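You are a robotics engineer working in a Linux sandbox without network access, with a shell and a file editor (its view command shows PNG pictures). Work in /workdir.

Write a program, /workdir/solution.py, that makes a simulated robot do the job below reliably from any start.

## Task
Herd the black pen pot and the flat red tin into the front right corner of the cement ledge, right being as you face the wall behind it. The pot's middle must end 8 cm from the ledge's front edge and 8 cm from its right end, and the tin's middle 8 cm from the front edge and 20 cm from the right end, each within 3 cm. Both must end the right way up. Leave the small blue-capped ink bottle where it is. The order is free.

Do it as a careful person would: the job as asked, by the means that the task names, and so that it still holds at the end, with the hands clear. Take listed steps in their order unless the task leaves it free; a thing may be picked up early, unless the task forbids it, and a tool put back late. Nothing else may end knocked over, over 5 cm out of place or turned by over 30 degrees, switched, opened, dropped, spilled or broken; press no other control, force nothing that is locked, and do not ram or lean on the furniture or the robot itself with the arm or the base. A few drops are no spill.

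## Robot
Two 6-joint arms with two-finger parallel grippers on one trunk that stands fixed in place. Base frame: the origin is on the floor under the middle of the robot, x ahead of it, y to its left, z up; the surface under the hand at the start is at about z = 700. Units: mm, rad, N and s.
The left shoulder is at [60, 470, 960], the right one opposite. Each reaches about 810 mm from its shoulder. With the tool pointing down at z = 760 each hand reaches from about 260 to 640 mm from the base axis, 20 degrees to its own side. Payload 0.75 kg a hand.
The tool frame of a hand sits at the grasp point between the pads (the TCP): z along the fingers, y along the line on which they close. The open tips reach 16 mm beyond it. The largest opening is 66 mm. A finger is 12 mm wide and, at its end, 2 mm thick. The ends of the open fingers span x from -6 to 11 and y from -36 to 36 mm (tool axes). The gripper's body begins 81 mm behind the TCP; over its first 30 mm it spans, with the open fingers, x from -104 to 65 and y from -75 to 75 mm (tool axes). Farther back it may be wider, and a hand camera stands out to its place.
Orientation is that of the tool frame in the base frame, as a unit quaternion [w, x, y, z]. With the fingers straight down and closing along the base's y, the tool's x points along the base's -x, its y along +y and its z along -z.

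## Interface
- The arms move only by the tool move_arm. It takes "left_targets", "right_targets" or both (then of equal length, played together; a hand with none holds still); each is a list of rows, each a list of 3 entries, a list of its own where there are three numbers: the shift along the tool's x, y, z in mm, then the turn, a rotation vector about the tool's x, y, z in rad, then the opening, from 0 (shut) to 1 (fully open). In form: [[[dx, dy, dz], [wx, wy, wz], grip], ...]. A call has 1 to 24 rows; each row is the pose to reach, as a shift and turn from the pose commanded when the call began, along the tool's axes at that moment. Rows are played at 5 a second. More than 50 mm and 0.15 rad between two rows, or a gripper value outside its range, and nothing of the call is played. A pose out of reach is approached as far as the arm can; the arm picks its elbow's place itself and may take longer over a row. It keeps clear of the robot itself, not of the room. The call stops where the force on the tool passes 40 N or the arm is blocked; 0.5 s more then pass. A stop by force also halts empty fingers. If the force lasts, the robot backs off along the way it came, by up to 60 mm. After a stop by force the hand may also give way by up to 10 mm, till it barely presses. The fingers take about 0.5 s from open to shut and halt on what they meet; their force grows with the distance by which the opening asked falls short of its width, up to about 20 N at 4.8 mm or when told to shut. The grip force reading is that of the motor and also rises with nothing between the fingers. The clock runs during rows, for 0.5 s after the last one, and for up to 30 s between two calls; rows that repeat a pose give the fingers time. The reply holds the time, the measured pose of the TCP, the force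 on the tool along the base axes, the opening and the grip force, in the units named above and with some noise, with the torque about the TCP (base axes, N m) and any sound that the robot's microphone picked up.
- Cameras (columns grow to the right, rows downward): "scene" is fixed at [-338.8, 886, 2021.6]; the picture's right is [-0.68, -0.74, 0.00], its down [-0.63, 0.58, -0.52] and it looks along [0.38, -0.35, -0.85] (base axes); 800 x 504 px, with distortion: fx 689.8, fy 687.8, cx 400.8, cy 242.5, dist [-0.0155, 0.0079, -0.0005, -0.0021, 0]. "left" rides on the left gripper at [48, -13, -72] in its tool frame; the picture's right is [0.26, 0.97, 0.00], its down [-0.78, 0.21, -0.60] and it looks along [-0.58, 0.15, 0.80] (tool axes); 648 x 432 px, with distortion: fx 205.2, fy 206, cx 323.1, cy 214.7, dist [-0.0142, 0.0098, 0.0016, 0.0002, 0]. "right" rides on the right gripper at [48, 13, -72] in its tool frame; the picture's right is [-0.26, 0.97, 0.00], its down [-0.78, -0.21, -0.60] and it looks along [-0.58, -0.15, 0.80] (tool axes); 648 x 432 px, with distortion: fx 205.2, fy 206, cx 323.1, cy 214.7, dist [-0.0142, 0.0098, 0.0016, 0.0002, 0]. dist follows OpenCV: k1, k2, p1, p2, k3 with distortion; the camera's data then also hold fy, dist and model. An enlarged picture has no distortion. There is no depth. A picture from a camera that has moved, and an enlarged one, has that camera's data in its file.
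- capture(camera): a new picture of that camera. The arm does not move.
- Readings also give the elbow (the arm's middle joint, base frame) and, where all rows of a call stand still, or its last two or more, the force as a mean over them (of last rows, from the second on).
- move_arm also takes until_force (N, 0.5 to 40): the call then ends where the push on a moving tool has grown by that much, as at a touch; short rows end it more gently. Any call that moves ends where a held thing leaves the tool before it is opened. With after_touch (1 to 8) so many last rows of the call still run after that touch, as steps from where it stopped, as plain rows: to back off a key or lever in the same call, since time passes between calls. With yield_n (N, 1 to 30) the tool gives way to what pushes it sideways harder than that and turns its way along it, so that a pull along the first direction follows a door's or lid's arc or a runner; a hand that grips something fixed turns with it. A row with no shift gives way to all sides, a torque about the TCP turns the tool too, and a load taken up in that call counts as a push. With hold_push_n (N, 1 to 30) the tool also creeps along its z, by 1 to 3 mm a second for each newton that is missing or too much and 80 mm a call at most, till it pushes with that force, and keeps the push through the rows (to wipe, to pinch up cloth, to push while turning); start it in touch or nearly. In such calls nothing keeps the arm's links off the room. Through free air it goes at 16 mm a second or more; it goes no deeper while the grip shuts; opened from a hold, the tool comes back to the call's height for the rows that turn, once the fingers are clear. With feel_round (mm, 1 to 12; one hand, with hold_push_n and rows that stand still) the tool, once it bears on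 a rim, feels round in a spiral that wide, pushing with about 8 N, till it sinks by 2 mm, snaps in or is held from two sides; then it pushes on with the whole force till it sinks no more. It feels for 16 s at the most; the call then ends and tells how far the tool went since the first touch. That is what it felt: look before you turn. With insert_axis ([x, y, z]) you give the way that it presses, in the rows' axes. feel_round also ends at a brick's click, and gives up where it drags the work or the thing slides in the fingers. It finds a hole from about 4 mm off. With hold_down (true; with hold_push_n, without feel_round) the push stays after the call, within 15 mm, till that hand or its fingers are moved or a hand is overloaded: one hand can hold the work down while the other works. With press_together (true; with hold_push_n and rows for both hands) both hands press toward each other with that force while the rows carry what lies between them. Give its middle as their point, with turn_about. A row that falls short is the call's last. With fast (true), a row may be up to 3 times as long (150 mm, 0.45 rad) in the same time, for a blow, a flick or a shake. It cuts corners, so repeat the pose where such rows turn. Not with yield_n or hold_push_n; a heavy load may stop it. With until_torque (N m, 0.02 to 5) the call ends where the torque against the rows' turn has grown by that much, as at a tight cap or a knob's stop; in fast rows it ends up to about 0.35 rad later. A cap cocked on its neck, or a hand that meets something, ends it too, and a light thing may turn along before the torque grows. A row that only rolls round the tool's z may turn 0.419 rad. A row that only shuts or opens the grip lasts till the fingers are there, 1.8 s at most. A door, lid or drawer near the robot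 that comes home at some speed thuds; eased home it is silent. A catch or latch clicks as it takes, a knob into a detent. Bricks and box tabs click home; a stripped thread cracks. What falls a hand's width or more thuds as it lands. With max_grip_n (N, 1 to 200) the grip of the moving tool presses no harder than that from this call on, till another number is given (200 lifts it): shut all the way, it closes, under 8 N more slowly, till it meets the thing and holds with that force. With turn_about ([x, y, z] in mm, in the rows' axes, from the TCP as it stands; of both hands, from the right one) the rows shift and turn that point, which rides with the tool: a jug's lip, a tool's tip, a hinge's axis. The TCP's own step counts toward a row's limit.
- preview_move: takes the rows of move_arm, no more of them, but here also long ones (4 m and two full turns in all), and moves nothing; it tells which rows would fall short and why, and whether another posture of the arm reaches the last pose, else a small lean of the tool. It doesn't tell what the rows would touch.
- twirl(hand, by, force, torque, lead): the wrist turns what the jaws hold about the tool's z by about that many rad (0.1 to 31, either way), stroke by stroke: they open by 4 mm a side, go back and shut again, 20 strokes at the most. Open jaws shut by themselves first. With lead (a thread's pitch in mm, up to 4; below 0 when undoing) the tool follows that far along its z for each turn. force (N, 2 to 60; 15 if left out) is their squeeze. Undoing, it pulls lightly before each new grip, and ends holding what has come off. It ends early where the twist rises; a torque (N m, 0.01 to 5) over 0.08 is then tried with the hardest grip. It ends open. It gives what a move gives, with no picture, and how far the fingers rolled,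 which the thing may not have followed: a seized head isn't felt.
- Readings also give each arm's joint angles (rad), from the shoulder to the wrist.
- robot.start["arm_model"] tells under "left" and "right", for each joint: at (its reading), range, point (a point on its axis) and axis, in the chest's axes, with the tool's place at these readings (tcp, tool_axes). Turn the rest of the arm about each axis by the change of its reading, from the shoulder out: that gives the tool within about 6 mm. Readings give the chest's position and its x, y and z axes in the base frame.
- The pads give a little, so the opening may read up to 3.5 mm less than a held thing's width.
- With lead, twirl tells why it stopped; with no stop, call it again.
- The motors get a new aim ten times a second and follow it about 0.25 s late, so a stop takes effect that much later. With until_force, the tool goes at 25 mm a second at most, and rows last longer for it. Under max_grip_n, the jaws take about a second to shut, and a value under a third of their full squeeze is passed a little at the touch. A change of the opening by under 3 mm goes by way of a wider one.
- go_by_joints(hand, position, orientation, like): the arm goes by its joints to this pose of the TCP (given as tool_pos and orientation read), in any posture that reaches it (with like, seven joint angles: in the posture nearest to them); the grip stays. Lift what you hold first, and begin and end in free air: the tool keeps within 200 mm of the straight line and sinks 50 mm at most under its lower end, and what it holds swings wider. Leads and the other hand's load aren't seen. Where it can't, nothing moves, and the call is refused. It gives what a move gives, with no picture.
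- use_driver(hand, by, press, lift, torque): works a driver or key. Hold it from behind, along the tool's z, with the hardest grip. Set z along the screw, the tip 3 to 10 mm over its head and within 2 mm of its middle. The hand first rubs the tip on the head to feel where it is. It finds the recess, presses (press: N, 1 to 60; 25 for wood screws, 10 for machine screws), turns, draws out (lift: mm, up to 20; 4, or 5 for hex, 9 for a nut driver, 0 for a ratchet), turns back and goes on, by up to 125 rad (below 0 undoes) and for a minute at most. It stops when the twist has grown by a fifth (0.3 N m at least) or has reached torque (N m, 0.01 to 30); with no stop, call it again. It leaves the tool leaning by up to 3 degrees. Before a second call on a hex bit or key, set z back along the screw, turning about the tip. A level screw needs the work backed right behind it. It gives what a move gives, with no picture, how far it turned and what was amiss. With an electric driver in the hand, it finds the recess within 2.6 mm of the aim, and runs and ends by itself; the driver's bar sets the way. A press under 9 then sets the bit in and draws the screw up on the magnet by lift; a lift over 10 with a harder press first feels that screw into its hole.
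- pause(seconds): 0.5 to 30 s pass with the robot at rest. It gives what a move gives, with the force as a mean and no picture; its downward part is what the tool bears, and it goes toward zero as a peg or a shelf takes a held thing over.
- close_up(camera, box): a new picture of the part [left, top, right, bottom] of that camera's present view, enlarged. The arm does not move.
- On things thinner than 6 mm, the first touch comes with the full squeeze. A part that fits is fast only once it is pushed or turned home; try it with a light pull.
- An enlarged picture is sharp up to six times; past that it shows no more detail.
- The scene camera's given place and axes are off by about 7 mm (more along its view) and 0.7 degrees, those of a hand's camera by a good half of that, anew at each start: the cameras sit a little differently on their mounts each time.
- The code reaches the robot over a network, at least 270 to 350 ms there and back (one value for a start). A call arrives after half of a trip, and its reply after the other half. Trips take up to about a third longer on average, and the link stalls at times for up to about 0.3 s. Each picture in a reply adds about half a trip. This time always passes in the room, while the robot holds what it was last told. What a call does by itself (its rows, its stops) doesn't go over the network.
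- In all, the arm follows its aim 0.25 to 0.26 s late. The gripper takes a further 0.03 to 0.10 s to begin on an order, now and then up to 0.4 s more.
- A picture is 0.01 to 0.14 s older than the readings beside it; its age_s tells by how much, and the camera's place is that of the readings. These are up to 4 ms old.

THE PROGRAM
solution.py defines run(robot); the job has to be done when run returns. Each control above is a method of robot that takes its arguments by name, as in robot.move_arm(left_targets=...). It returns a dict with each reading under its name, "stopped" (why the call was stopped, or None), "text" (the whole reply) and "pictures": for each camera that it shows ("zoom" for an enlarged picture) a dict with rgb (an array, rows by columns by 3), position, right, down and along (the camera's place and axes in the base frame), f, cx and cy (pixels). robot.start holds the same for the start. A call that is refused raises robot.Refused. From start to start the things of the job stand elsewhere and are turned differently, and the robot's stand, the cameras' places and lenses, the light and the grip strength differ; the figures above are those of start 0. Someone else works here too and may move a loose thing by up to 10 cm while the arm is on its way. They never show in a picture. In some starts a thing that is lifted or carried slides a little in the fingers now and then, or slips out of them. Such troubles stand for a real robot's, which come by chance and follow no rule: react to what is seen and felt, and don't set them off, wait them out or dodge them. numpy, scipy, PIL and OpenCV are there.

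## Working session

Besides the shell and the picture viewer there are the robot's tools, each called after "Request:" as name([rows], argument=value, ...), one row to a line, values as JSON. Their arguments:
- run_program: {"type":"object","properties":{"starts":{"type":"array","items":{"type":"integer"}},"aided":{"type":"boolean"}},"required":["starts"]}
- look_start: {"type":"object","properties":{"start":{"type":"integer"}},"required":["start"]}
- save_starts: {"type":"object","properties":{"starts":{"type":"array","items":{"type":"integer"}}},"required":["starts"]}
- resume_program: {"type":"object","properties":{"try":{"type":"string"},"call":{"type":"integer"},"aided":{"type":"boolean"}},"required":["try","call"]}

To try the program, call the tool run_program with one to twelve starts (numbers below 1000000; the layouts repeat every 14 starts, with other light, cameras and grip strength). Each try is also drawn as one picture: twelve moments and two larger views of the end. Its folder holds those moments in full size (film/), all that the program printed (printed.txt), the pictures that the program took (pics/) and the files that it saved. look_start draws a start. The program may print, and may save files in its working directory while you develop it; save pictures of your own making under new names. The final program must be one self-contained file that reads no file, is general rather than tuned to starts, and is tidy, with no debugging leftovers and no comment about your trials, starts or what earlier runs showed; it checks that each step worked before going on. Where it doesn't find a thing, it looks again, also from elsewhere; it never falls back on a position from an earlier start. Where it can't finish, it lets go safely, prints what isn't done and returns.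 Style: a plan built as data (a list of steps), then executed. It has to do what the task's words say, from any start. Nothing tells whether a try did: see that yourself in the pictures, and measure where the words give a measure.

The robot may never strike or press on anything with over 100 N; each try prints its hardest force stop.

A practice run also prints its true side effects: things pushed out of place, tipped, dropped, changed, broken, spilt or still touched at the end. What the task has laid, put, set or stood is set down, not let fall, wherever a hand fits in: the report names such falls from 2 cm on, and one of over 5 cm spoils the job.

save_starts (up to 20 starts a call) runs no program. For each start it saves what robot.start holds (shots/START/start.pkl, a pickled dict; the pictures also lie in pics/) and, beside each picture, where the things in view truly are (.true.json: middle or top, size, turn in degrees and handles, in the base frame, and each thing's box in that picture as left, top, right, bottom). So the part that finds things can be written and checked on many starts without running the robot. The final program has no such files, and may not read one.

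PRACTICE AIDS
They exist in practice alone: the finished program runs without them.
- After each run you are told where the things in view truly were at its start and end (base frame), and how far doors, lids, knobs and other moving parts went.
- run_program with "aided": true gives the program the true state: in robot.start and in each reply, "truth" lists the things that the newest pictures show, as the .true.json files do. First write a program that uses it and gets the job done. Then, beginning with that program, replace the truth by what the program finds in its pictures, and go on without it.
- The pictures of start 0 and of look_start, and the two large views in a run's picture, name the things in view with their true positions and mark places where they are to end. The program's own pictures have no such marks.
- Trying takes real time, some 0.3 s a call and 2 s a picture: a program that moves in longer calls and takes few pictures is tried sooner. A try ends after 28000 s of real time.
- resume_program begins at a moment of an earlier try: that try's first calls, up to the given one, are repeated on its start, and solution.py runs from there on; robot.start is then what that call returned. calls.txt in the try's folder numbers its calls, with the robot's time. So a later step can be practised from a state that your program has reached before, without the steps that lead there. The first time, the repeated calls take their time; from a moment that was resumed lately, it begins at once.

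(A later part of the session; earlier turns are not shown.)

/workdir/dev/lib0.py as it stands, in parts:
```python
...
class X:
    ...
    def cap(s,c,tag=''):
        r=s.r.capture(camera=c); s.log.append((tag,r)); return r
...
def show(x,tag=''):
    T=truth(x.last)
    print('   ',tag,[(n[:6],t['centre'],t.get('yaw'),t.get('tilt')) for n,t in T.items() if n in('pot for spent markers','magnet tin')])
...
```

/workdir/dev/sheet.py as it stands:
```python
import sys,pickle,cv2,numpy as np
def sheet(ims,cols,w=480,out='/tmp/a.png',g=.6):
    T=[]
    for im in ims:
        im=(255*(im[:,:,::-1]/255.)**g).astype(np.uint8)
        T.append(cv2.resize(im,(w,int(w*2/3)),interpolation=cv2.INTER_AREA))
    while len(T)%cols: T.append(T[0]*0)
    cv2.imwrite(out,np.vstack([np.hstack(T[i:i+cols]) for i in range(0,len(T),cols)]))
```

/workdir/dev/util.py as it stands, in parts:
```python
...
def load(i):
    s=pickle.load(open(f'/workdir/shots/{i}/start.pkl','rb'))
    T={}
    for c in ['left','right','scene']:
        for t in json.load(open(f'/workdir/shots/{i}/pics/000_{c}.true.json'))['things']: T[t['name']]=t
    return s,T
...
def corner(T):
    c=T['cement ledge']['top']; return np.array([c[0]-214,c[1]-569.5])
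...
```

View /tmp/a.png

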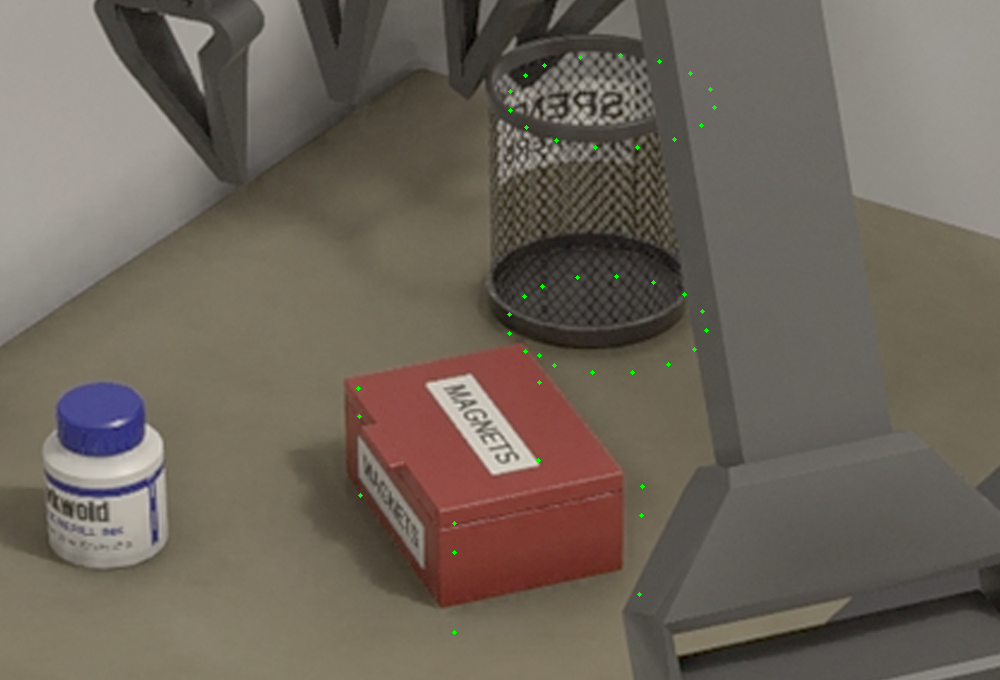

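```bash
mkdir -p /workdir/src; cd /workdir; cat > src/p1_model.py <<'E'
"""Herd the pen pot and the tin into the front right corner of the ledge.

The things are only ever pushed along the ledge with the fingertips.  The hand cameras
measure them against the ledge's own edges, a route of short strokes is planned as a list
of steps, and after each stroke the robot looks again and plans anew.
Units are mm and rad; everything is in the base frame unless its name says otherwise.
"""
import heapq
import itertools
from collections import namedtuple

import cv2
import numpy as np
from scipy.spatial.transform import Rotation

# ---------------------------------------------------------------- the job and the things

GOALS = {"pot": (80.0, 80.0), "tin": (80.0, 200.0)}  # from the front edge, from the right end
TOLERANCE = 30.0
GOOD_ENOUGH = 10.0

LEDGE_HEIGHT = 700.0
LEDGE_DEPTH = 428.0
LEDGE_FREE = 800.0  # length of the ledge between its right end and the water bottle
POT_RADIUS = 40.0
TIN_HALF = np.array([36.0, 51.0])
HEIGHT = {"pot": 98.0, "tin": 40.0, "ink": 59.0}
RADIUS = {"pot": POT_RADIUS, "tin": float(np.hypot(*TIN_HALF)), "ink": 22.0}
CAP_RADIUS = 16.0

# ---------------------------------------------------------------- arms and hands

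HANDS = ("left", "right")
SIDE = {"left": -1.0, "right": 1.0}
UPPER_ARM, ELBOW_OFFSET = np.hypot(300.0, 60.0), np.arctan2(60.0, 300.0)
FOREARM, WRIST_TO_TCP = 300.0, 199.7
LINK_TO_TOOL = np.array([[0.0, 0.0, 1.0], [0.0, 1.0, 0.0], [-1.0, 0.0, 0.0]])
TOOL_DOWN = np.diag([-1.0, 1.0, -1.0])
TIP = np.array([2.5, 0.0, 16.0])  # the middle between the fingertips, tool frame
FULL_OPENING = 66.0
CAMERA_AT = {"left": np.array([48.0, -13.0, -72.0]), "right": np.array([48.0, 13.0, -72.0])}
CAMERA_AXES = {"left": np.array([[0.26, 0.97, 0.0], [-0.78, 0.21, -0.6], [-0.58, 0.15, 0.8]]),
               "right": np.array([[-0.26, 0.97, 0.0], [-0.78, -0.21, -0.6], [-0.58, -0.15, 0.8]])}
# Sections of a finger in the tool frame: z, x from, x to, and y from, y to beyond its tip's pad.
FINGER = np.array([[16, -3, 8, 0, 2], [-35, -21, 21, 4.5, 23], [-48, -25, 29, 5.5, 25],
                   [-58, -20, 22, 6.5, 25], [-73, -19, 20, 6.5, 25]], float)
# Boxes round the rest of the hand, as ranges of the tool's x, y and z.
HAND_BOXES = (((-19, 20), (-76, 76), (-98, -73)), ((-33, 33), (-35, 35), (-215, -88)),
              ((20, 65), (-24, 24), (-94, -72)), ((-106, -33), (-24, 24), (-135, -100)))


def turn(axis, angle):
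    """Rotation matrices about a coordinate axis (0, 1 or 2), for one angle or an array."""
    angle = np.asarray(angle, float)
    i, j = (axis + 1) % 3, (axis + 2) % 3
    matrix = np.zeros(angle.shape + (3, 3))
    matrix[..., axis, axis] = 1.0
    matrix[..., i, i] = matrix[..., j, j] = np.cos(angle)
    matrix[..., j, i] = np.sin(angle)
    matrix[..., i, j] = -np.sin(angle)
    return matrix


def rotation(vector):
    return Rotation.from_rotvec(vector).as_matrix()


def heading(angle):
    return np.stack([np.cos(angle), np.sin(angle)], -1)


def tool_axes(yaw, ahead=0.0, aside=0.0):
    """Tool pointing down with its x toward `yaw`, the tips then swung along x and to its left."""
    return turn(2, yaw) @ turn(0, aside) @ turn(1, -ahead) @ turn(2, np.pi) @ TOOL_DOWN


def shoulder(hand):
    return np.array([60.0, -470.0 * SIDE[hand], 960.0])


def forward(hand, q):
    """Pose of the TCP for the six joint angles."""
    side = SIDE[hand]
    waist = turn(2, side * q[0])
    forearm = waist @ turn(1, q[1] + q[2] - np.pi / 2)
    wrist = (shoulder(hand) + (waist @ turn(1, q[1] + ELBOW_OFFSET))[:, 2] * UPPER_ARM
             + forearm[:, 0] * FOREARM)
    axes = forearm @ turn(0, side * q[3]) @ turn(1, q[4]) @ turn(0, side * q[5]) @ LINK_TO_TOOL
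    return wrist + axes[:, 2] * WRIST_TO_TCP, axes


def inverse(hand, position, axes):
    """Joint angles, elbow up, for one pose of the TCP or arrays of them."""
    side = SIDE[hand]
    wrist = position - axes[..., 2] * WRIST_TO_TCP - shoulder(hand)
    span = np.linalg.norm(wrist, axis=-1)
    waist = np.arctan2(wrist[..., 1], wrist[..., 0])
    rise = np.arcsin(wrist[..., 2] / span)
    upper = np.arccos(np.clip((UPPER_ARM**2 + span**2 - FOREARM**2) / (2 * UPPER_ARM * span), -1, 1))
    lower = np.arccos(np.clip((FOREARM**2 + span**2 - UPPER_ARM**2) / (2 * FOREARM * span), -1, 1))
    lift, pitch = np.pi / 2 - rise - upper - ELBOW_OFFSET, lower - rise
    m = np.swapaxes(turn(2, waist) @ turn(1, pitch), -1, -2) @ axes @ LINK_TO_TOOL.T
    return np.stack([side * waist, lift, pitch - lift + np.pi / 2,
                     side * np.arctan2(m[..., 1, 0], -m[..., 2, 0]),
                     np.arccos(np.clip(m[..., 0, 0], -1, 1)),
                     side * np.arctan2(m[..., 0, 1], m[..., 0, 2])], -1)


def gravity_levers(q):
    """How hard the arm's weight bears on shoulder, elbow and wrist; about 1 when stretched."""
    pitch = q[1] + q[2] - np.pi / 2
    upper, fore = UPPER_ARM * np.sin(q[1] + ELBOW_OFFSET), FOREARM * np.cos(pitch)
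    tool = WRIST_TO_TCP * np.cos(pitch + q[4])
    return np.array([(upper + 0.55 * fore + 0.2 * tool) / 400, (fore + 0.4 * tool) / 300, tool / 200])


def finger_corners(opening, sign, grow=0.0):
    """Corners of one finger's sections in the tool frame: sections by 4 by 3."""
    return np.array([[[x, sign * (opening / 2 + y), z + (grow if z > 0 else 0.0)]
                      for x, y in ((x0 - grow, y0 - grow), (x1 + grow, y0 - grow),
                                   (x1 + grow, y1 + grow), (x0 - grow, y1 + grow))]
                     for z, x0, x1, y0, y1 in FINGER])


E
cat > src/p2_vision.py <<'E'
# ---------------------------------------------------------------- pictures

class Camera:
    """A lens (a picture's data) at a pose; the rows of `axes` are right, down and along."""

    def __init__(self, lens, position, axes):
        self.lens, self.position, self.axes = lens, position, axes

    def project(self, points):
        """Pixels of points; what lies behind or far beside the camera lands off the picture."""
        local = (np.asarray(points, float) - self.position) @ self.axes.T
        depth = np.maximum(local[..., 2], 1e-3)
        x, y = local[..., 0] / depth, local[..., 1] / depth
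        k1, k2, p1, p2 = self.lens["dist"][:4]
        r2 = np.minimum(x * x + y * y, 5.0)
        gain = 1 + k1 * r2 + k2 * r2 * r2
        xc, yc = np.clip(x, -3, 3), np.clip(y, -3, 3)
        u = x * gain + 2 * p1 * xc * yc + p2 * (r2 + 2 * xc * xc)
        v = y * gain + 2 * p2 * xc * yc + p1 * (r2 + 2 * yc * yc)
        pixels = np.stack([u * self.lens["f"] + self.lens["cx"], v * self.lens["fy"] + self.lens["cy"]], -1)
        return np.clip(pixels, -2e4, 2e4)

    def on_level(self, pixels, z):
        """Where the rays of pixels meet the level z; NaN for rays that do not point down."""
        lens = self.lens
        matrix = np.array([[lens["f"], 0, lens["cx"]], [0, lens["fy"], lens["cy"]], [0, 0, 1]])
        flat = cv2.undistortPoints(np.asarray(pixels, float).reshape(-1, 1, 2), matrix,
                                   np.asarray(lens["dist"], float)).reshape(-1, 2)
        rays = np.c_[flat, np.ones(len(flat))] @ self.axes
        scale = (z - self.position[2]) / np.where(rays[:, 2] < -0.05, rays[:, 2], np.nan)
        return self.position[:2] + rays[:, :2] * scale[:, None]


def sample(image, pixels):
    """Bilinear values of a one-channel image at an array of pixels, 0 outside it."""
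    grid = np.asarray(pixels, np.float32).reshape(-1, pixels.shape[-2], 2)
    return cv2.remap(image, grid, None, cv2.INTER_LINEAR).reshape(pixels.shape[:-1])


def paint_hull(image, pixels, value):
    hull = cv2.convexHull(np.round(pixels.reshape(-1, 2) * 8).astype(np.int32))
    cv2.fillConvexPoly(image, hull, value, shift=3)


def free_of_fingers(hand, lens, opening):
    """Mask of a hand camera's picture: 1 where neither a finger nor the border is."""
    camera = Camera(lens, CAMERA_AT[hand], CAMERA_AXES[hand])
    mask = np.zeros(lens["rgb"].shape[:2], np.float32)
    mask[2:-2, 2:-2] = 1.0
    for sign in (-1, 1):
        corners = finger_corners(opening, sign, grow=4.5)
        for section in zip(corners, corners[1:]):
            points = np.vstack(section)
            ahead = (points - camera.position) @ camera.axes[2]
            points = points + np.maximum(6.0 - ahead, 0.0)[:, None] * camera.axes[2]
            paint_hull(mask, camera.project(points), 0.0)
    return mask


def outline(name, pose, level, count=16):
    """Points round a thing's foot and top."""
    if name == "tin":
        ring = (TIN_HALF * [[1, 1], [-1, 1], [-1, -1], [1, -1]]) @ turn(2, pose[2])[:2, :2].T
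    else:
        ring = RADIUS[name] * heading(np.arange(count) * 2 * np.pi / count)
    return np.vstack([np.c_[pose[:2] + ring, np.full(len(ring), level + z)] for z in (0.0, HEIGHT[name])])


class Picture:
    """A hand camera's picture, split into brightness and two colour channels."""

    def __init__(self, hand, data, tool, opening):
        self.hand, self.data = hand, data
        self.joints = inverse(hand, *tool)
        position, axes = forward(hand, self.joints)
        self.mount_position = axes.T @ (np.asarray(data["position"]) - position)
        self.mount_axes = np.array([data["right"], data["down"], data["along"]]) @ axes
        self.free = free_of_fingers(hand, data, opening)
        r, g, b = cv2.split(np.log(cv2.GaussianBlur(data["rgb"].astype(np.float32), (0, 0), 0.8) + 4))
        self.bright, self.red, self.yellow = (r + g + b) / 3, r - g, (r + g) / 2 - b
        self.cement = None
        self.cement_bright = 0.0

    def balance(self, pixels):
        """Refer the colours to the cement's, which most of these pixels show."""
        pixels = pixels[sample(self.free, pixels) > 0.99]
        if len(pixels) < 10:
            return False
        self.cement_bright = np.median(sample(self.bright, pixels))
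        self.red = self.red - np.float32(np.median(sample(self.red, pixels)))
        self.yellow = self.yellow - np.float32(np.median(sample(self.yellow, pixels)))
        red, yellow = (cv2.GaussianBlur(c, (0, 0), 1.2) for c in (self.red, self.yellow))
        self.cement = ((yellow > -0.13) & (np.abs(red) < 0.12)).astype(np.float32)
        return True


def peak_offset(values, index):
    """Fraction of a step by which the true peak of each row lies beside its index."""
    rows = np.arange(len(values))
    before, at, after = (values[rows, np.clip(index + k, 0, values.shape[1] - 1)] for k in (-1, 0, 1))
    return np.clip(0.5 * (before - after) / np.minimum(before - 2 * at + after, -1e-6), -0.5, 0.5)


def straight_edges(picture, pixels, normals, reach, against_wall):
    """Sharp straight borders of the cement near a row of pixels, whose normals point into it.

    Each is (score, offsets at the row's two ends, offset at each pixel or NaN where unseen).
    """
    pad = 8
    offsets = np.arange(-reach - pad, reach + pad + 1)
    strip = pixels[:, None] + offsets[:, None] * normals[:, None]
    slopes = [np.gradient(cv2.GaussianBlur(sample(c, strip), (1, 3), 0), axis=1)
              for c in (picture.bright, picture.yellow)]
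    sharp = np.hypot(*(s - (np.roll(s, 3, 1) + np.roll(s, -3, 1)) / 2 for s in slopes))
    steep = np.hypot(*slopes)
    free, cement = sample(picture.free, strip) > 0.99, sample(picture.cement, strip) > 0.5
    free &= np.roll(free, 4, 1) & np.roll(free, -4, 1)
    inside = np.roll(cement, -4, 1) & np.roll(cement, -7, 1)
    edge = free & inside & (sharp > 0.009) & (steep >= np.roll(steep, 1, 1)) & (steep > np.roll(steep, -1, 1))
    if against_wall:
        edge &= ~np.roll(cement, 5, 1)
    vote = np.maximum(edge, 0.8 * (np.roll(edge, 1, 1) | np.roll(edge, -1, 1))) * 1.3 - 0.3 * free

    rows, ends = np.arange(len(pixels)), np.arange(-reach, reach + 1)
    share = np.linalg.norm(pixels - pixels[0], axis=1) / np.linalg.norm(pixels[-1] - pixels[0])
    lines = np.rint(ends[:, None, None] * (1 - share) + ends[:, None] * share).astype(int) + reach + pad
    scores = vote[rows, lines].sum(-1)
    found = []
    for _ in range(4):
        a, b = np.unravel_index(scores.argmax(), scores.shape)
        if scores[a, b] < 7:
            break
        line = lines[a, b]
        near = line[:, None] + np.arange(-2, 3)
        strength = (edge * steep)[rows[:, None], near]
        best = near[rows, strength.argmax(1)]
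        hits = np.where(strength.max(1) > 0, offsets[best] + peak_offset(steep, best), np.nan)
        found.append((scores[a, b], ends[[a, b]], hits))
        seen = ~np.isnan(hits)
        scores[(np.abs(lines[..., seen] - line[seen]) <= 3).mean(-1) > 0.4] = -np.inf
    return found


def steps_along(image, free, pixels, normals, reach, least):
    """Offset of the strongest rise of `image` along each normal; NaN where there is none."""
    offsets = np.arange(-reach - 1.0, reach + 1.5, 0.5)
    strip = pixels[:, None] + offsets[:, None] * normals[:, None]
    slope = np.gradient(sample(image, strip), 0.5, axis=1)
    best = (slope * np.exp(-0.5 * (offsets / (1.2 * reach)) ** 2))[:, 2:-2].argmax(1) + 2
    good = (slope[np.arange(len(best)), best] > least) & (sample(free, strip).min(1) > 0.99)
    return np.where(good, offsets[best] + 0.5 * peak_offset(slope, best), np.nan)


def find_pot(picture, camera, area, level):
    """Middle of the upright pot within an area (low corner, high corner): its rim over its base."""
    cell, pad = 2.0, 28
    xs, ys = (np.arange(lo - pad * cell, hi + pad * cell, cell) for lo, hi in zip(*area))
    grid = np.stack(np.meshgrid(xs, ys, indexing="ij"), -1)
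    directions = heading(np.arange(32) * 2 * np.pi / 32)

    def ring(image, radius):
        steps = np.rint(directions * radius / cell).astype(int) + pad
        return np.array([image[i:i + len(xs) - 2 * pad, j:j + len(ys) - 2 * pad] for i, j in steps])

    def flat(z):
        pixels = camera.project(np.dstack([grid, np.full(grid.shape[:2], z)]))
        return sample(picture.bright, pixels), sample(picture.cement, pixels), sample(picture.free, pixels) > 0.99

    bright, _, free = flat(level + HEIGHT["pot"] - 2)
    seen = ring(free, 45) & ring(free, 38)
    contrast = ring(bright, 45) - np.minimum(ring(bright, 39), ring(bright, 37))
    rim_seen = seen.mean(0)
    rim = (np.clip(contrast / 0.25, -0.5, 1) * seen).sum(0) / np.maximum(seen.sum(0), 1)

    bright, cement, free = flat(level + 4)
    dark = np.clip((picture.cement_bright - bright) / 0.3, 0, 1) * (1 - 0.5 * cement)
    seen = np.vstack([ring(free, r) for r in (16, 34)])
    base = (np.vstack([ring(dark, r) for r in (16, 34)]) * seen).sum(0) / np.maximum(seen.sum(0), 1)
    base_seen = seen.mean(0)
    seen = ring(free, 50)
    around = (ring(dark, 50) * seen).sum(0) / np.maximum(seen.sum(0), 1)

    score = np.where((rim_seen > 0.45) & (base_seen > 0.35),
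                     rim + 0.6 * (base - around) + 0.15 * rim_seen, -1.0)
    i, j = np.unravel_index(score.argmax(), score.shape)
    if score[i, j] < POT_LEAST or rim[i, j] < 0.5 or base[i, j] < 0.4:
        return None
    return grid[i + pad, j + pad]


POT_LEAST = 0.9


def blobs(mask, least):
    """Pixel lists of a mask's connected parts, the largest first."""
    count, labels, stats, _ = cv2.connectedComponentsWithStats(mask.astype(np.uint8))
    order = sorted(range(1, count), key=lambda k: -stats[k, cv2.CC_STAT_AREA])
    return [np.argwhere(labels == k)[:, ::-1] for k in order[:6] if stats[k, cv2.CC_STAT_AREA] >= least]


def within(points, area, margin):
    return np.all((points > area[0] - margin) & (points < area[1] + margin), axis=-1)


def find_tin(picture, camera, area, level, free):
    """Pose (x, y, yaw) of the flat-lying tin whose silhouette best covers the red in the picture."""
    red = cv2.morphologyEx(((picture.red > 0.22) & (free > 0.5)).astype(np.uint8), cv2.MORPH_OPEN, np.ones((3, 3)))
    parts = [p for p in blobs(red, 40) if within(camera.on_level(p.mean(0), level + 25)[0], area, 60)]
    if not parts:
        return None
    middle = camera.on_level(parts[0].mean(0), level + 25)[0]
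    pixels = np.vstack([p for p in parts if np.linalg.norm(camera.on_level(p.mean(0), level + 25)[0] - middle) < 90])
    low, high = np.maximum(pixels.min(0) - 50, 0), pixels.max(0) + 50
    known = free[low[1]:high[1], low[0]:high[0]] > 0.5
    shape = np.zeros(known.shape, np.uint8)
    paint_hull(shape, pixels - low, 1)
    shape = (shape > 0) & known
    area_seen = np.count_nonzero(shape)

    def match(pose):
        corners = camera.project(outline("tin", pose, level))
        drawn = np.zeros(known.shape, np.uint8)
        paint_hull(drawn, corners - low, 1)
        common, visible = np.count_nonzero(drawn & shape), np.count_nonzero(drawn & known)
        whole = cv2.contourArea(cv2.convexHull(corners.astype(np.float32)))
        return common / (visible + area_seen - common), visible / whole

    def climb(pose):
        best = match(pose)[0]
        for step in (12.0, 6.0, 3.0, 1.5):
            moves = [np.array(m) * [step, step, step / 60] for m in itertools.product((-1, 0, 1), repeat=3) if any(m)]
            for _ in range(8):
                value, k = max((match(pose + m)[0], k) for k, m in enumerate(moves))
                if value <= best:
                    break
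                pose, best = pose + moves[k], value
        return best, pose

    _, pose = max((climb(np.r_[middle, yaw]) for yaw in np.arange(4) * np.pi / 4), key=lambda c: c[0])
    overlap, visible = match(pose)
    return pose if overlap > 0.8 and visible > 0.6 else None


def find_ink(picture, camera, area, level):
    """Middle of the ink bottle, from its blue cap."""
    blue = cv2.morphologyEx(((picture.yellow < -0.75) & (picture.red > -0.22)).astype(np.uint8),
                            cv2.MORPH_OPEN, np.ones((5, 5)))
    for pixels in blobs(blue, 30):
        points = camera.on_level(pixels, level + HEIGHT["ink"] - 5)
        if np.isnan(points).any() or not within(points.mean(0), area, 20):
            continue
        width = min(cv2.minAreaRect(points.astype(np.float32))[1])
        if 1.3 * CAP_RADIUS < width < 2.8 * CAP_RADIUS:
            return points.mean(0)
    return None


E
cat > src/p3_world.py <<'E'
# ---------------------------------------------------------------- what is known of the world

# Points of a part's outline, in that part's frame, with the pixels and normals of their edges.
Edges = namedtuple("Edges", "part points pixels normals noise")


class World:
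    """Kalman filter for the ledge, the things and the errors in each arm's readings."""

    PRIOR = {  # standard deviations
        "ledge": [70.0, 130.0, 0.015, 3.0],  # front right corner, yaw, height
        "pot": [1.0] * 2,
        "tin": [1.0] * 3,
        # offsets of the six joints, sag of three, the camera's shift and turn on its mount
        "left": [0.008] * 3 + [0.035] * 3 + [0.008, 0.008, 0.02] + [3.0] * 3 + [0.006] * 3,
        "right": [0.008] * 3 + [0.035] * 3 + [0.008, 0.008, 0.02] + [3.0] * 3 + [0.006] * 3,
        "view": [1.5] * 3 + [0.008] * 3,  # what is left in one picture's pose
    }

    def __init__(self):
        ends = np.cumsum([len(s) for s in self.PRIOR.values()])
        self.index = {name: np.arange(end - len(s), end) for (name, s), end in zip(self.PRIOR.items(), ends)}
        self.state = np.zeros(ends[-1])
        self.state[self.index["ledge"]] = 260.0, -200.0, 0.0, LEDGE_HEIGHT
        self.covariance = np.diag(np.concatenate(list(self.PRIOR.values())) ** 2)
        self.things = {}  # name: pose, for those whose place is known

    @property
    def level(self):
        return self.state[self.index["ledge"][3]]

    def reset(self, part, value, deviation):
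        k = self.index[part]
        self.state[k] = value
        self.covariance[k, :] = self.covariance[:, k] = 0.0
        self.covariance[k, k] = np.square(deviation)

    def place(self, part, points, state=None):
        """Base-frame places of points given in the frame of the ledge, the pot or the tin."""
        state = self.state if state is None else state
        pose = state[self.index[part]]
        origin = np.r_[pose[:2], state[self.index["ledge"][3]]]
        return origin + np.asarray(points, float) @ turn(2, pose[2] if len(pose) > 2 else 0.0).T

    def from_corner(self, points):
        """Distances of base-frame points from the ledge's front edge and right end."""
        ledge = self.state[self.index["ledge"]]
        return (np.asarray(points)[..., :2] - ledge[:2]) @ turn(2, ledge[2])[:2, :2]

    def goal(self, name):
        return self.place("ledge", [*GOALS[name], 0.0])[:2]

    def area(self):
        corners = self.place("ledge", [[x, y, 0] for x in (0, LEDGE_DEPTH) for y in (0, LEDGE_FREE)])
        return corners[:, :2].min(0), corners[:, :2].max(0)

    def joint_error(self, hand, joints, state=None):
        """True joint angles less the ones read."""
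        error = (self.state if state is None else state)[self.index[hand]]
        sag = gravity_levers(joints) * error[6:9]
        return error[:6] + [0.0, sag[0], sag[1], 0.0, sag[2], 0.0]

    def camera(self, picture, state=None):
        state = self.state if state is None else state
        mount, view = state[self.index[picture.hand][9:]], state[self.index["view"]]
        position, axes = forward(picture.hand, picture.joints + self.joint_error(picture.hand, picture.joints, state))
        position = position + axes @ (picture.mount_position + mount[:3]) + view[:3]
        return Camera(picture.data, position, picture.mount_axes @ (axes @ rotation(mount[3:] + view[3:])).T)

    def linearise(self, picture, edges, state):
        """How far each edge lies from its prediction, and that prediction's Jacobian."""
        def predict(s):
            camera = self.camera(picture, s)
            return np.concatenate([((camera.project(self.place(e.part, e.points, s)) - e.pixels) * e.normals).sum(1)
                                   for e in edges])

        base = predict(state)
        jacobian = np.zeros((len(base), len(state)))
        for part in {"ledge", "view", picture.hand} | {e.part for e in edges}:
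            for k in self.index[part]:
                nudged = state.copy()
                nudged[k] += 1e-5
                jacobian[:, k] = (predict(nudged) - base) / 1e-5
        return -base, jacobian

    def fit(self, picture, edges, prior):
        """Make the state the best match of a prior (state, covariance) and the edges."""
        if not edges:
            return
        information = np.linalg.inv(prior[1])
        noise = np.concatenate([np.full(len(e.points), e.noise) for e in edges])
        for scale in (50.0, 3.0, 1.2, 1.0):
            miss, jacobian = self.linearise(picture, edges, self.state)
            weighted = jacobian.T / (noise**2 * (1 + (miss / scale) ** 2))
            self.covariance = np.linalg.inv(information + weighted @ jacobian)
            self.state = self.state + self.covariance @ (weighted @ miss + information @ (prior[0] - self.state))

    def ledge_edges(self, picture):
        """The ledge's edges in a picture: the set of lines that fits both picture and state best."""
        camera = self.camera(picture)
        over = self.from_corner(camera.position)
        lines = []
        for start, end, inward, hidden in (((0, 10), (0, LEDGE_FREE), (1, 0), over[0] < 5),
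                                           ((10, 0), (LEDGE_DEPTH - 8, 0), (0, 1), over[1] < 5),
                                           ((LEDGE_DEPTH, 10), (LEDGE_DEPTH, LEDGE_FREE), (-1, 0), False)):
            points = np.c_[np.linspace(start, end, 500), np.zeros(500)]
            pixels = camera.project(self.place("ledge", points))
            keep = within(pixels, (0, np.array(picture.free.shape[::-1])), 0)
            points, pixels = points[keep], pixels[keep]
            _, keep = np.unique(np.linalg.norm(pixels - pixels[:1], axis=1) // 4, return_index=True)
            if hidden or len(keep) < 10:
                continue
            points, pixels = points[keep], pixels[keep]
            normals = np.gradient(pixels, axis=0) @ [[0, 1], [-1, 0]]
            normals /= np.linalg.norm(normals, axis=1, keepdims=True)
            inner = camera.project(self.place("ledge", points + [*inward, 0])) - pixels
            normals *= np.sign((inner * normals).sum())
            ends = Edges("ledge", points[[0, -1]], pixels[[0, -1]], normals[[0, -1]], 0.0)
            jacobian = self.linearise(picture, [ends], self.state)[1]
            reach = int(np.clip(3.5 * np.sqrt(np.diag(jacobian @ self.covariance @ jacobian.T).max()) + 5, 6, 110))
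            options = []
            for score, offsets, hits in straight_edges(picture, pixels, normals, reach, inward[0] < 0):
                seen = ~np.isnan(hits)
                found = Edges("ledge", points[seen], (pixels + hits[:, None] * normals)[seen], normals[seen],
                              0.5 * np.sqrt(seen.sum()))
                few = found._replace(**{f: getattr(found, f)[[1, -2]] for f in ("points", "pixels", "normals")})
                options.append((score, found, *self.linearise(picture, [few], self.state)))
            lines.append(options + [None])

        def merit(choice):
            chosen = [c for c in choice if c]
            if not chosen:
                return 0.0
            miss, jacobian = np.concatenate([c[2] for c in chosen]), np.vstack([c[3] for c in chosen])
            spread = jacobian @ self.covariance @ jacobian.T + np.diag((1.5 + 0.05 * np.abs(miss)) ** 2)
            return sum(2.0 * np.sqrt(c[0]) for c in chosen) - 0.5 * miss @ np.linalg.solve(spread, miss)

        return [c[1] for c in max(itertools.product(*lines), key=merit) if c]

    def thing_edges(self, picture, name, free, reach):
        """Edges of the pot's rim and base, or of the tin's silhouette, near their prediction."""
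        camera = self.camera(picture)
        if name == "pot":
            ring = heading(np.arange(48) * 2 * np.pi / 48)
            toward = camera.position[:2] - self.state[self.index["pot"]]
            near = ring[ring @ toward > POT_RADIUS + 10]
            rim, foot = (np.c_[r * POT_RADIUS, np.full(len(r), z)] for r, z in ((ring, HEIGHT["pot"] - 2), (near, 1.0)))
            points = np.vstack([rim, foot])
            tangents = np.c_[-points[:, 1], points[:, 0], np.zeros(len(points))] / POT_RADIUS
            image, least = picture.bright, 0.04
        else:
            corners = outline("tin", np.zeros(3), 0.0)
            hull = cv2.convexHull(camera.project(self.place("tin", corners)).astype(np.float32), returnPoints=False)
            starts = corners[hull.ravel()]
            sides = np.roll(starts, -1, 0) - starts
            shares = [np.arange(6, length - 5, 5) / length for length in np.linalg.norm(sides, axis=1)]
            points = np.vstack([a + t[:, None] * d for a, d, t in zip(starts, sides, shares)])
            tangents = np.repeat(sides / 100, [len(t) for t in shares], 0)
            image, least = -np.tanh(picture.red), 0.03
        pixels = camera.project(self.place(name, points))
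        normals = (camera.project(self.place(name, points + tangents)) - pixels) @ [[0, 1], [-1, 0]]
        normals /= np.linalg.norm(normals, axis=1, keepdims=True)
        middles = points * [0, 0, 1] if name == "pot" else np.array([[0, 0, HEIGHT["tin"] / 2]])
        normals *= np.sign(((pixels - camera.project(self.place(name, middles))) * normals).sum(1, keepdims=True))
        hits = steps_along(image, free, pixels, normals, reach, least)
        seen = ~np.isnan(hits)
        if seen.sum() < 10:
            return []
        return [Edges(name, points[seen], (pixels + hits[:, None] * normals)[seen], normals[seen], 4.0)]

    def observe(self, picture):
        """Take in a picture.  Returns the names of the things found and the count of ledge edges."""
        self.reset("view", 0.0, self.PRIOR["view"])
        inner = np.mgrid[60:LEDGE_DEPTH - 60:15, 90:LEDGE_FREE - 200:15, 0:1].reshape(3, -1).T
        if not picture.balance(self.camera(picture).project(self.place("ledge", inner))):
            return set(), 0
        prior = self.state.copy(), self.covariance.copy()
        self.fit(picture, self.ledge_edges(picture), prior)
        edges = self.ledge_edges(picture)
        self.fit(picture, edges, prior)

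        camera, free = self.camera(picture), {"pot": picture.free, "tin": picture.free.copy()}
        poses = {"pot": find_pot(picture, camera, self.area(), self.level)}
        pot = self.things.get("pot") if poses["pot"] is None else poses["pot"]
        if pot is not None:
            paint_hull(free["tin"], camera.project(outline("pot", pot, self.level)), 0.0)
        poses["tin"] = find_tin(picture, camera, self.area(), self.level, free["tin"])
        found = [name for name, pose in poses.items() if pose is not None]
        for name in found:
            k = self.index[name]
            self.state[k] = prior[0][k] = poses[name]
            prior[1][k, :] = prior[1][:, k] = 0.0
            prior[1][k, k] = np.square([20.0, 20.0, 0.3][:len(k)])
        for reach in (5, 3) if found else ():
            self.fit(picture, edges + [e for n in found for e in self.thing_edges(picture, n, free[n], reach)], prior)
        self.things.update({name: self.state[self.index[name]] for name in found})

        ink = find_ink(picture, self.camera(picture), self.area(), self.level)
        if ink is not None:
            self.things["ink"] = ink
            found.append("ink")
        self.last_edges = edges
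        return set(found), len(edges)


E
cat > dev/vt.py <<'E'
import sys,glob,time; sys.path.insert(0,'/workdir/dev')
import pickle
from util import corner
from sheet import sheet
exec(''.join(open(f).read() for f in sorted(glob.glob('/workdir/src/p[123]_*.py'))))
np.set_printoptions(suppress=True,linewidth=200)
def q2R(q): return Rotation.from_quat([q[1],q[2],q[3],q[0]]).as_matrix()
NM={'pot':'pot for spent markers','tin':'magnet tin','ink':'ink refill pot'}
def mk(d):
    h=d['h'];r=d['read']
    return Picture(h,d['pic'],(np.array(r[h+'_tool_pos']),q2R(r[h+'_orientation'])),r[h+'_opening'])
def draw(w,p,found):
    im=(255*(p.data['rgb']/255.)**.6); im[p.free<.5]*=[.7,.7,1]; im=im.astype(np.uint8).copy()
    c=w.camera(p)
    L=[[0,k,0] for k in range(0,800,25)]+[[428,k,0] for k in range(0,800,25)]+[[k,0,0] for k in range(0,428,25)]
    for u in c.project(w.place('ledge',L)): cv2.circle(im,np.int32(u),2,(255,255,0),-1)
    for e in getattr(w,'last_edges',[]):
        for u in e.pixels: cv2.circle(im,np.int32(u),1,(255,0,255),-1)
    for n in found:
        for u in c.project(outline(n,w.things[n],w.level)): cv2.circle(im,np.int32(u),2,(0,255,0),-1)
    return im
def test(D,verbose=True,ims=None):
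    w=World(); E=[]
    for i,d in enumerate(D):
        p=mk(d); t=time.time(); found,ne=w.observe(p); T=d['truth']; c=corner(T)
        s=''
        for n in sorted(found):
            if NM[n] not in T: continue
            e=w.from_corner(w.things[n])-(np.array(T[NM[n]]['centre'][:2])-c)
            s+=f' {n} {e.round(0)}'; E.append((n,*e))
            if n=='tin': s+=' %.0f'%((np.degrees(w.things[n][2])-T[NM[n]]['yaw']+90+90)%180-90)
        l=w.state[w.index['ledge']]
        if verbose: print(i,d['h'][0],d['tag'][:3],'%.1fs'%(time.time()-t),ne,'ledge',(l[:2]-c).round(0),'%.1f %.0f'%(np.degrees(l[2]),l[3]),'view',np.degrees(w.state[w.index['view']][3:]).round(1),s)
        if ims is not None: ims.append(draw(w,p,found))
    return w,E
if __name__=='__main__':
    for s in sys.argv[1:]:
        D=pickle.load(open(f'/workdir/runs/{s}/D.pkl','rb')); ims=[]
        if D[0]['tag']=='survey' and '011_' in s: D=[D[2],D[4]]+D[:2]+[D[3]]+D[5:]
        w,E=test(D,ims=ims)
        for h in HANDS: e=w.state[w.index[h]]; print(h,np.degrees(e[:9]).round(1),e[9:12].round(1),np.degrees(e[12:]).round(1))
        pickle.dump(ims,open('/tmp/ims.pkl','wb'))
E
python3 dev/vt.py 011_start0
```

```text
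0 r sur 0.5s 3 ledge [8. 3.] 0.6 700 view [-0.1  0.   0.1]  pot [-132. -106.] tin [-3. -3.] -89
1 r sur 0.2s 3 ledge [7. 4.] 0.4 700 view [-0.2 -0.3  0.1]  ink [-3.  3.]
2 r sur 0.3s 3 ledge [4. 4.] 0.4 700 view [-0.  0.  0.]  pot [-2. -1.]
3 r sur 0.3s 3 ledge [5. 4.] 0.4 700 view [ 0.  -0.   0.1]  pot [-2. -2.]
4 r sur 0.3s 3 ledge [5. 3.] 0.4 700 view [ 0.2 -0.   0. ]  ink [ -4. -11.] pot [-3. -3.] tin [-1. -1.] -89
5 r hov 0.2s 2 ledge [5. 4.] 0.3 700 view [-0.  -0.   0.2]  ink [-3.  1.] pot [-3. -2.]
6 r hov 0.2s 2 ledge [5. 4.] 0.4 700 view [ 0.  -0.1  0.1]  ink [-2.  0.] pot [-1. -4.]
7 r hov 0.3s 2 ledge [6. 5.] 0.4 700 view [ 0.  -0.   0.1]  pot [-3. -5.] tin [-4. -2.] -89
8 r hov 0.1s 2 ledge [5. 5.] 0.3 700 view [-0.2 -0.   0. ] 
9 r hov 0.1s 2 ledge [5. 5.] 0.3 700 view [-0.2 -0.1  0. ] 
10 r hov 0.1s 2 ledge [5. 6.] 0.3 700 view [-0.1 -0.   0.1] 
11 l sur 0.3s 2 ledge [4. 6.] 0.4 700 view [-0.2 -0.2  0.1]  ink [2. 3.] pot [-129.   97.] tin [1. 5.] 89
12 l sur 0.3s 2 ledge [6. 5.] 0.2 700 view [-0.1 -0.2  0.1]  pot [2. 0.] tin [-0.  8.] 90
13 l sur 0.3s 3 ledge [6. 6.] 0.3 700 view [ 0.1  0.2 -0. ]  pot [2. 4.] tin [0. 8.] -90
14 l sur 0.3s 2 ledge [7. 6.] 0.3 701 view [ 0.1  0.1 -0. ]  pot [-133.  -40.] tin [0. 7.] 90
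15 l sur 0.2s 3 ledge [7. 7.] 0.3 700 view [-0.1 -0.3  0.3]  pot [2. 4.]
16 l hov 0.3s 2 ledge [8. 7.] 0.2 700 view [ 0.  -0.1  0.1]  pot [3. 4.] tin [-1. 11.] 89
17 l hov 0.2s 1 ledge [8. 7.] 0.2 700 view [ 0.  -0.1 -0. ] 
18 l hov 0.2s 2 ledge [8. 7.] 0.2 700 view [-0.  -0.  -0.1]  pot [4. 6.] tin [1. 9.] -89
19 l hov 0.2s 1 ledge [8. 7.] 0.2 700 view [-0.3 -0.1  0.2]  ink [-3.  5.]
20 l hov 0.2s 2 ledge [8. 7.] 0.2 700 view [0.2 0.2 0.2]  ink [-0.  1.] pot [0. 6.]
21 l hov 0.2s 2 ledge [8. 7.] 0.3 700 view [ 0.  -0.3  0.1]  ink [1. 3.]
22 l hov 0.3s 2 ledge [8. 8.] 0.3 700 view [-0.2  0.  -0.1]  ink [3. 3.] pot [5. 0.]
23 l hov 0.2s 2 ledge [8. 7.] 0.3 700 view [0.  0.1 0. ]  ink [-0.  2.]
24 l hov 0.2s 2 ledge [9. 8.] 0.3 700 view [0.1 0.1 0.2]  pot [3. 2.]
25 l hov 0.1s 1 ledge [9. 8.] 0.3 700 view [-0.1  0.   0.2]  ink [ 0. 10.] pot [ 8. -7.]
left [ 1.1 -0.1 -0.  -6.  -2.  -1.   0.2  0.1  0.1] [-0.6  1.8 -1.1] [-0.2 -0.1  0. ]
right [-0.1  0.1 -0.2  1.2 -1.5  3.3  0.  -0.1 -0.1] [-2.2  2.2 -0.3] [ 0.2 -0.1  0.1]
```

```bash
cd /workdir; sed -i "s/\['yaw'\]+90+90)/['yaw']+90)/" dev/vt.py; sed -i "s/    i, j = np.unravel_index(score.argmax(), score.shape)/&\n    global DBG; DBG = np.round([score[i, j], rim[i, j], base[i, j], around[i, j], rim_seen[i, j], base_seen[i, j]], 2), grid[i + pad, j + pad]/" src/p2_vision.py
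cat > /tmp/t.py <<'E'
exec(open('/workdir/dev/vt.py').read().split("if __name__")[0])
ims=[];rows=[]
for s in (0,1,3,6,9,13):
    D=pickle.load(open(f'/workdir/runs/011_start{s}/D.pkl','rb')); D=[D[2],D[4]]+D[:2]+[D[3]]+D[5:]
    w=World();E=[]
    for i,d in enumerate(D):
        p=mk(d); found,ne=w.observe(p); T=d['truth']; c=corner(T)
        e=np.linalg.norm(w.from_corner(DBG[1])-(np.array(T[NM['pot']]['centre'][:2])-c))
        rows.append((e<20,DBG[0]))
        if e>20 and 'pot' in found: ims.append(draw(w,p,found))
        for n in found:
            if NM[n] in T:
                e=w.from_corner(w.things[n])-(np.array(T[NM[n]]['centre'][:2])-c)
                if n=='tin' and np.linalg.norm(e)>12 or n=='ink' and np.linalg.norm(e)>15: print(s,i,n,e.round())
    l=w.state[w.index['ledge']]; print(s,'ledge',(l[:2]-c).round(0),'%.1f %.0f'%(np.degrees(l[2]),l[3]))
    for h in HANDS: e=w.state[w.index[h]]; print('  ',h,np.degrees(e[:9]).round(1),e[9:12].round(1),np.degrees(e[12:]).round(1))
Tr=np.array([r[1] for r in rows if r[0]]);F=np.array([r[1] for r in rows if not r[0]])
print(len(Tr));print(Tr[np.argsort(Tr[:,0])][:10]);print(F[np.argsort(-F[:,0])][:10])
sheet(ims[:6],3,g=1)
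E
python3 /tmp/t.py
```

```text
0 ledge [9. 8.] 0.3 700
   left [ 1.1 -0.1 -0.  -6.  -2.  -1.   0.2  0.1  0.1] [-0.6  1.8 -1.1] [-0.2 -0.1  0. ]
   right [-0.1  0.1 -0.2  1.2 -1.5  3.3  0.  -0.1 -0.1] [-2.2  2.2 -0.3] [ 0.2 -0.1  0.1]
1 ledge [ 1. -3.] -0.4 701
   left [ 0.5  0.  -0.1  0.1 -1.3 -0.1 -0.  -0.1 -0. ] [ 0.1 -0.   1.5] [-0.1 -0.1  0. ]
   right [ 0.3  0.1 -0.  -3.3  1.  -1.3 -0.  -0.1 -0.2] [-4.2  1.2  0.5] [ 0.2 -0.1 -0.1]
3 ledge [ 5. -1.] 0.1 699
   left [-0.5  0.1 -0.1  0.7  0.2 -1.3 -0.1 -0.   0.3] [-1.6  1.4 -0. ] [-0.2 -0.3  0. ]
   right [ 0.6 -0.2 -0.1 -2.  -0.9  1.7  0.1 -0.  -0. ] [ 1.5  0.9 -1.2] [-0.  -0.2  0. ]
6 ledge [6. 2.] 0.3 700
   left [-0.6 -0.   0.   1.6  0.2 -2.3 -0.1 -0.  -0.4] [2.6 3.  0.9] [-0.1  0.2  0. ]
   right [-0.1 -0.   0.1  1.1 -2.6 -1.9 -0.   0.1  0.1] [ 1.9  0.8 -1. ] [ 0.  -0.1 -0.1]
9 15 tin [-18.  -6.]
9 16 tin [-13.  -2.]
9 ledge [-2. -0.] 0.0 698
   left [-1.3 -0.2 -0.1  3.5  2.6  0.5 -0.1  0.   0.6] [ 3.4  1.5 -0.2] [ 0.  -0.2 -0. ]
   right [-0.2 -0.1 -0.   1.2  1.1 -0.8  0.1  0.  -0. ] [3.3 0.8 0.3] [ 0.2 -0.2 -0. ]
13 16 ink [ -4. -18.]
13 16 tin [ -6. -19.]
13 ledge [-1.  0.] 0.1 700
   left [-0.2  0.  -0.   0.8  1.8  2.2 -0.3 -0.1 -0.1] [-3.   1.2  0.1] [-0.1  0.1 -0.1]
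   right [ 0.5 -0.1 -0.  -1.6  0.1 -1.2  0.  -0.  -0.1] [-3.4 -1.5 -0. ] [-0.  -0.1 -0. ]
67
[[1.   0.63 0.56 0.21 1.   1.  ]
 [1.01 0.76 0.5  0.3  0.88 1.  ]
 [1.02 0.64 0.99 0.59 0.91 1.  ]
 [1.13 0.75 1.   0.58 0.88 0.94]
 [1.13 0.91 0.51 0.26 0.47 1.  ]
 [1.14 0.76 0.81 0.29 0.47 1.  ]
 [1.15 0.85 0.75 0.39 0.56 0.61]
 [1.16 0.78 0.99 0.5  0.56 0.55]
 [1.17 0.98 1.   0.8  0.47 0.44]
 [1.17 0.89 0.46 0.25 1.   1.  ]]
[[1.18 0.88 0.7  0.35 0.59 0.72]
 [1.13 1.   0.33 0.23 0.47 1.  ]
 [1.12 0.65 0.71 0.06 0.53 0.36]
 [1.11 0.82 0.63 0.28 0.56 1.  ]
 [1.11 0.75 0.53 0.08 0.56 1.  ]
 [1.1  0.76 0.55 0.21 0.91 1.  ]
 [1.1  0.79 0.65 0.24 0.47 1.  ]
 [1.09 0.87 0.27 0.15 1.   1.  ]
 [1.09 0.91 0.71 0.52 0.47 0.92]
 [1.07 0.84 0.54 0.34 0.69 1.  ]]
```

View /tmp/a.png

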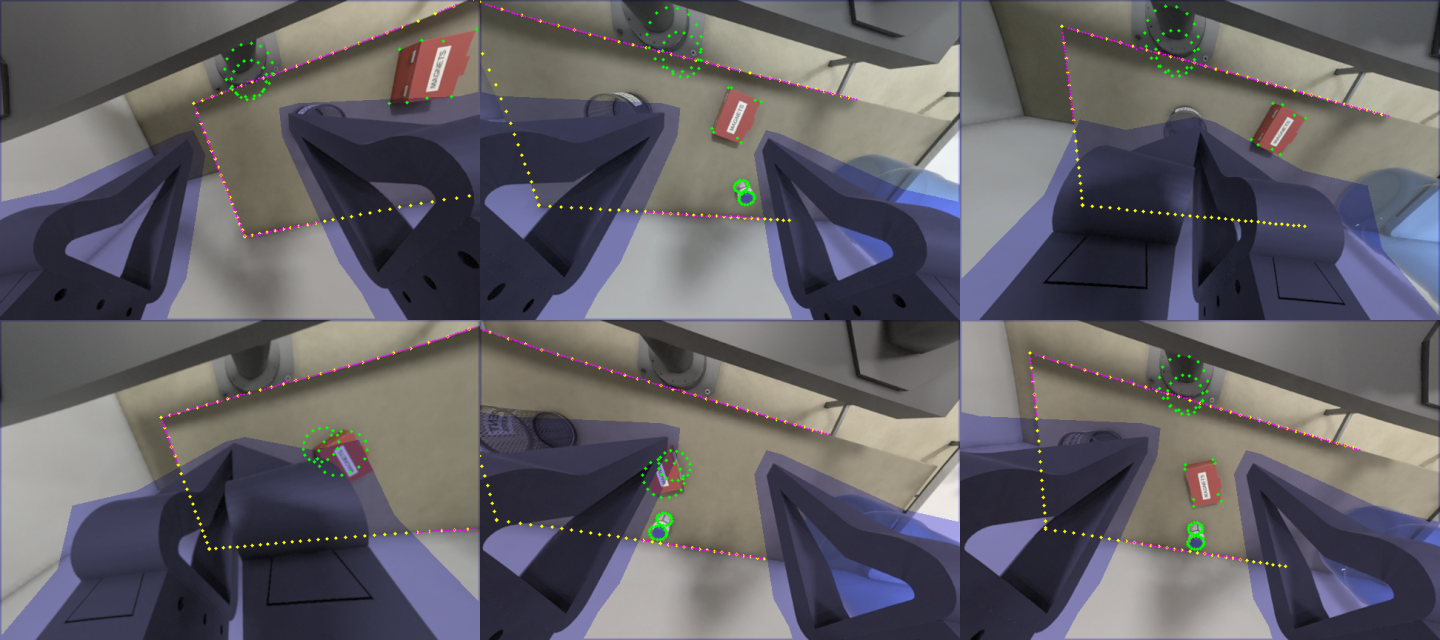

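```bash
cd /workdir; python3 - <<'E'
s=open('src/p2_vision.py').read()
a=s.index('def find_pot'); b=s.index('def blobs')
s=s[:a]+'''def find_pot(picture, camera, area, level):
    """Middle of the upright pot in an area (low corner, high corner): a dark rim over a dark base."""
    cell, pad = 2.0, 28
    xs, ys = (np.arange(lo - (pad - 10) * cell, hi + (pad - 10) * cell, cell) for lo, hi in zip(*area))
    grid = np.stack(np.meshgrid(xs, ys, indexing="ij"), -1)
    directions = heading(np.arange(32) * 2 * np.pi / 32)

    def rings(image, *radii):
        steps = np.rint(np.vstack([directions * r for r in radii]) / cell).astype(int) + pad
        return np.array([image[i:i + len(xs) - 2 * pad, j:j + len(ys) - 2 * pad] for i, j in steps])

    def from_above(z):
        pixels = camera.project(np.dstack([grid, np.full(grid.shape[:2], z)]))
        return [sample(c, pixels) for c in (picture.bright, picture.cement, picture.red)], sample(picture.free, pixels) > 0.99

    def mean(values, seen):
        return (values * seen).sum(0) / np.maximum(seen.sum(0), 1)

    (bright, _, red), free = from_above(level + HEIGHT["pot"] - 2)
    rim_seen = rings(free, 45) & rings(free, 38)
    line = np.minimum(rings(bright, 39), rings(bright, 37))
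    grey = rings(red, 38) < 0.2
    rim = mean(np.clip((rings(bright, 45) - line) / 0.25, -0.5, 1) * grey, rim_seen)
    thin = mean(np.clip((np.maximum(rings(bright, 32), rings(bright, 29)) - line) / 0.15, 0, 1), rim_seen)

    (bright, cement, red), free = from_above(level + 4)
    dark = np.clip((picture.cement_bright - bright) / 0.3, 0, 1) * (1 - 0.5 * cement) * (red < 0.2)
    base_seen = rings(free, 16, 34)
    base = mean(rings(dark * within(grid, area, 0), 16, 34), base_seen)
    around = mean(rings(dark, 50), rings(free, 50))

    score = np.where((rim_seen.mean(0) > 0.55) & (base_seen.mean(0) > 0.5) & (rim > 0.55) & (base > 0.4),
                     rim + 0.5 * thin + 0.6 * (base - around), 0.0)
    i, j = np.unravel_index(score.argmax(), score.shape)
    global DBG; DBG = np.round([score[i, j], rim[i, j], thin[i, j], base[i, j], around[i, j], rim_seen.mean(0)[i, j]], 2), grid[i + pad, j + pad]
    return grid[i + pad, j + pad] if score[i, j] > 1.15 else None


'''+s[b:]
open('src/p2_vision.py','w').write(s)
E
python3 /tmp/t.py 2>&1 | grep -v -e left -e right | head -50
```

```text
0 ledge [9. 8.] 0.3 700
1 ledge [ 3. -3.] -0.3 701
3 ledge [ 5. -0.] 0.1 699
6 ledge [5. 2.] 0.4 700
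9 15 tin [-18.  -6.]
9 16 tin [-12.  -0.]
9 ledge [-1. -1.] 0.0 698
13 16 ink [ -5. -18.]
13 16 tin [ -6. -18.]
13 ledge [-0.  0.] 0.1 700
57
[[0.92 0.56 0.52 0.47 0.3  0.56]
 [1.17 0.55 0.4  0.91 0.21 0.56]
 [1.29 0.64 0.89 0.56 0.21 1.  ]
 [1.33 0.6  1.   0.99 0.6  0.81]
 [1.39 0.76 1.   0.51 0.3  0.88]
 [1.39 0.9  0.36 1.   0.48 0.56]
 [1.42 0.8  0.53 1.   0.41 1.  ]
 [1.44 0.85 0.74 0.76 0.39 0.56]
 [1.47 0.73 0.57 1.   0.25 1.  ]
 [1.49 0.75 0.98 1.   0.57 0.88]]
[[1.12 0.65 0.76 0.58 0.42 0.56]
 [1.1  0.74 0.44 0.62 0.39 0.56]
 [1.04 0.79 0.51 0.5  0.51 0.56]
 [1.04 0.72 0.5  0.42 0.29 0.62]
 [0.97 0.71 0.48 0.45 0.41 0.56]
 [0.91 0.71 0.46 0.49 0.53 0.62]
 [0.91 0.62 0.47 0.54 0.44 0.72]
 [0.9  0.6  0.53 0.42 0.38 0.72]
 [0.84 0.61 0.12 0.51 0.24 0.56]
 [0.81 0.58 0.14 0.5  0.23 0.56]]
Traceback (most recent call last):
  File "/tmp/t.py", line 19, in <module>
    sheet(ims[:6],3,g=1)
    ~~~~~^^^^^^^^^^^^^^^
  File "/workdir/dev/sheet.py", line 8, in sheet
    cv2.imwrite(out,np.vstack([np.hstack(T[i:i+cols]) for i in range(0,len(T),cols)]))
                    ~~~~~~~~~^^^^^^^^^^^^^^^^^^^^^^^^^^^^^^^^^^^^^^^^^^^^^^^^^^^^^^^^
ValueError: need at least one array to concatenate
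```

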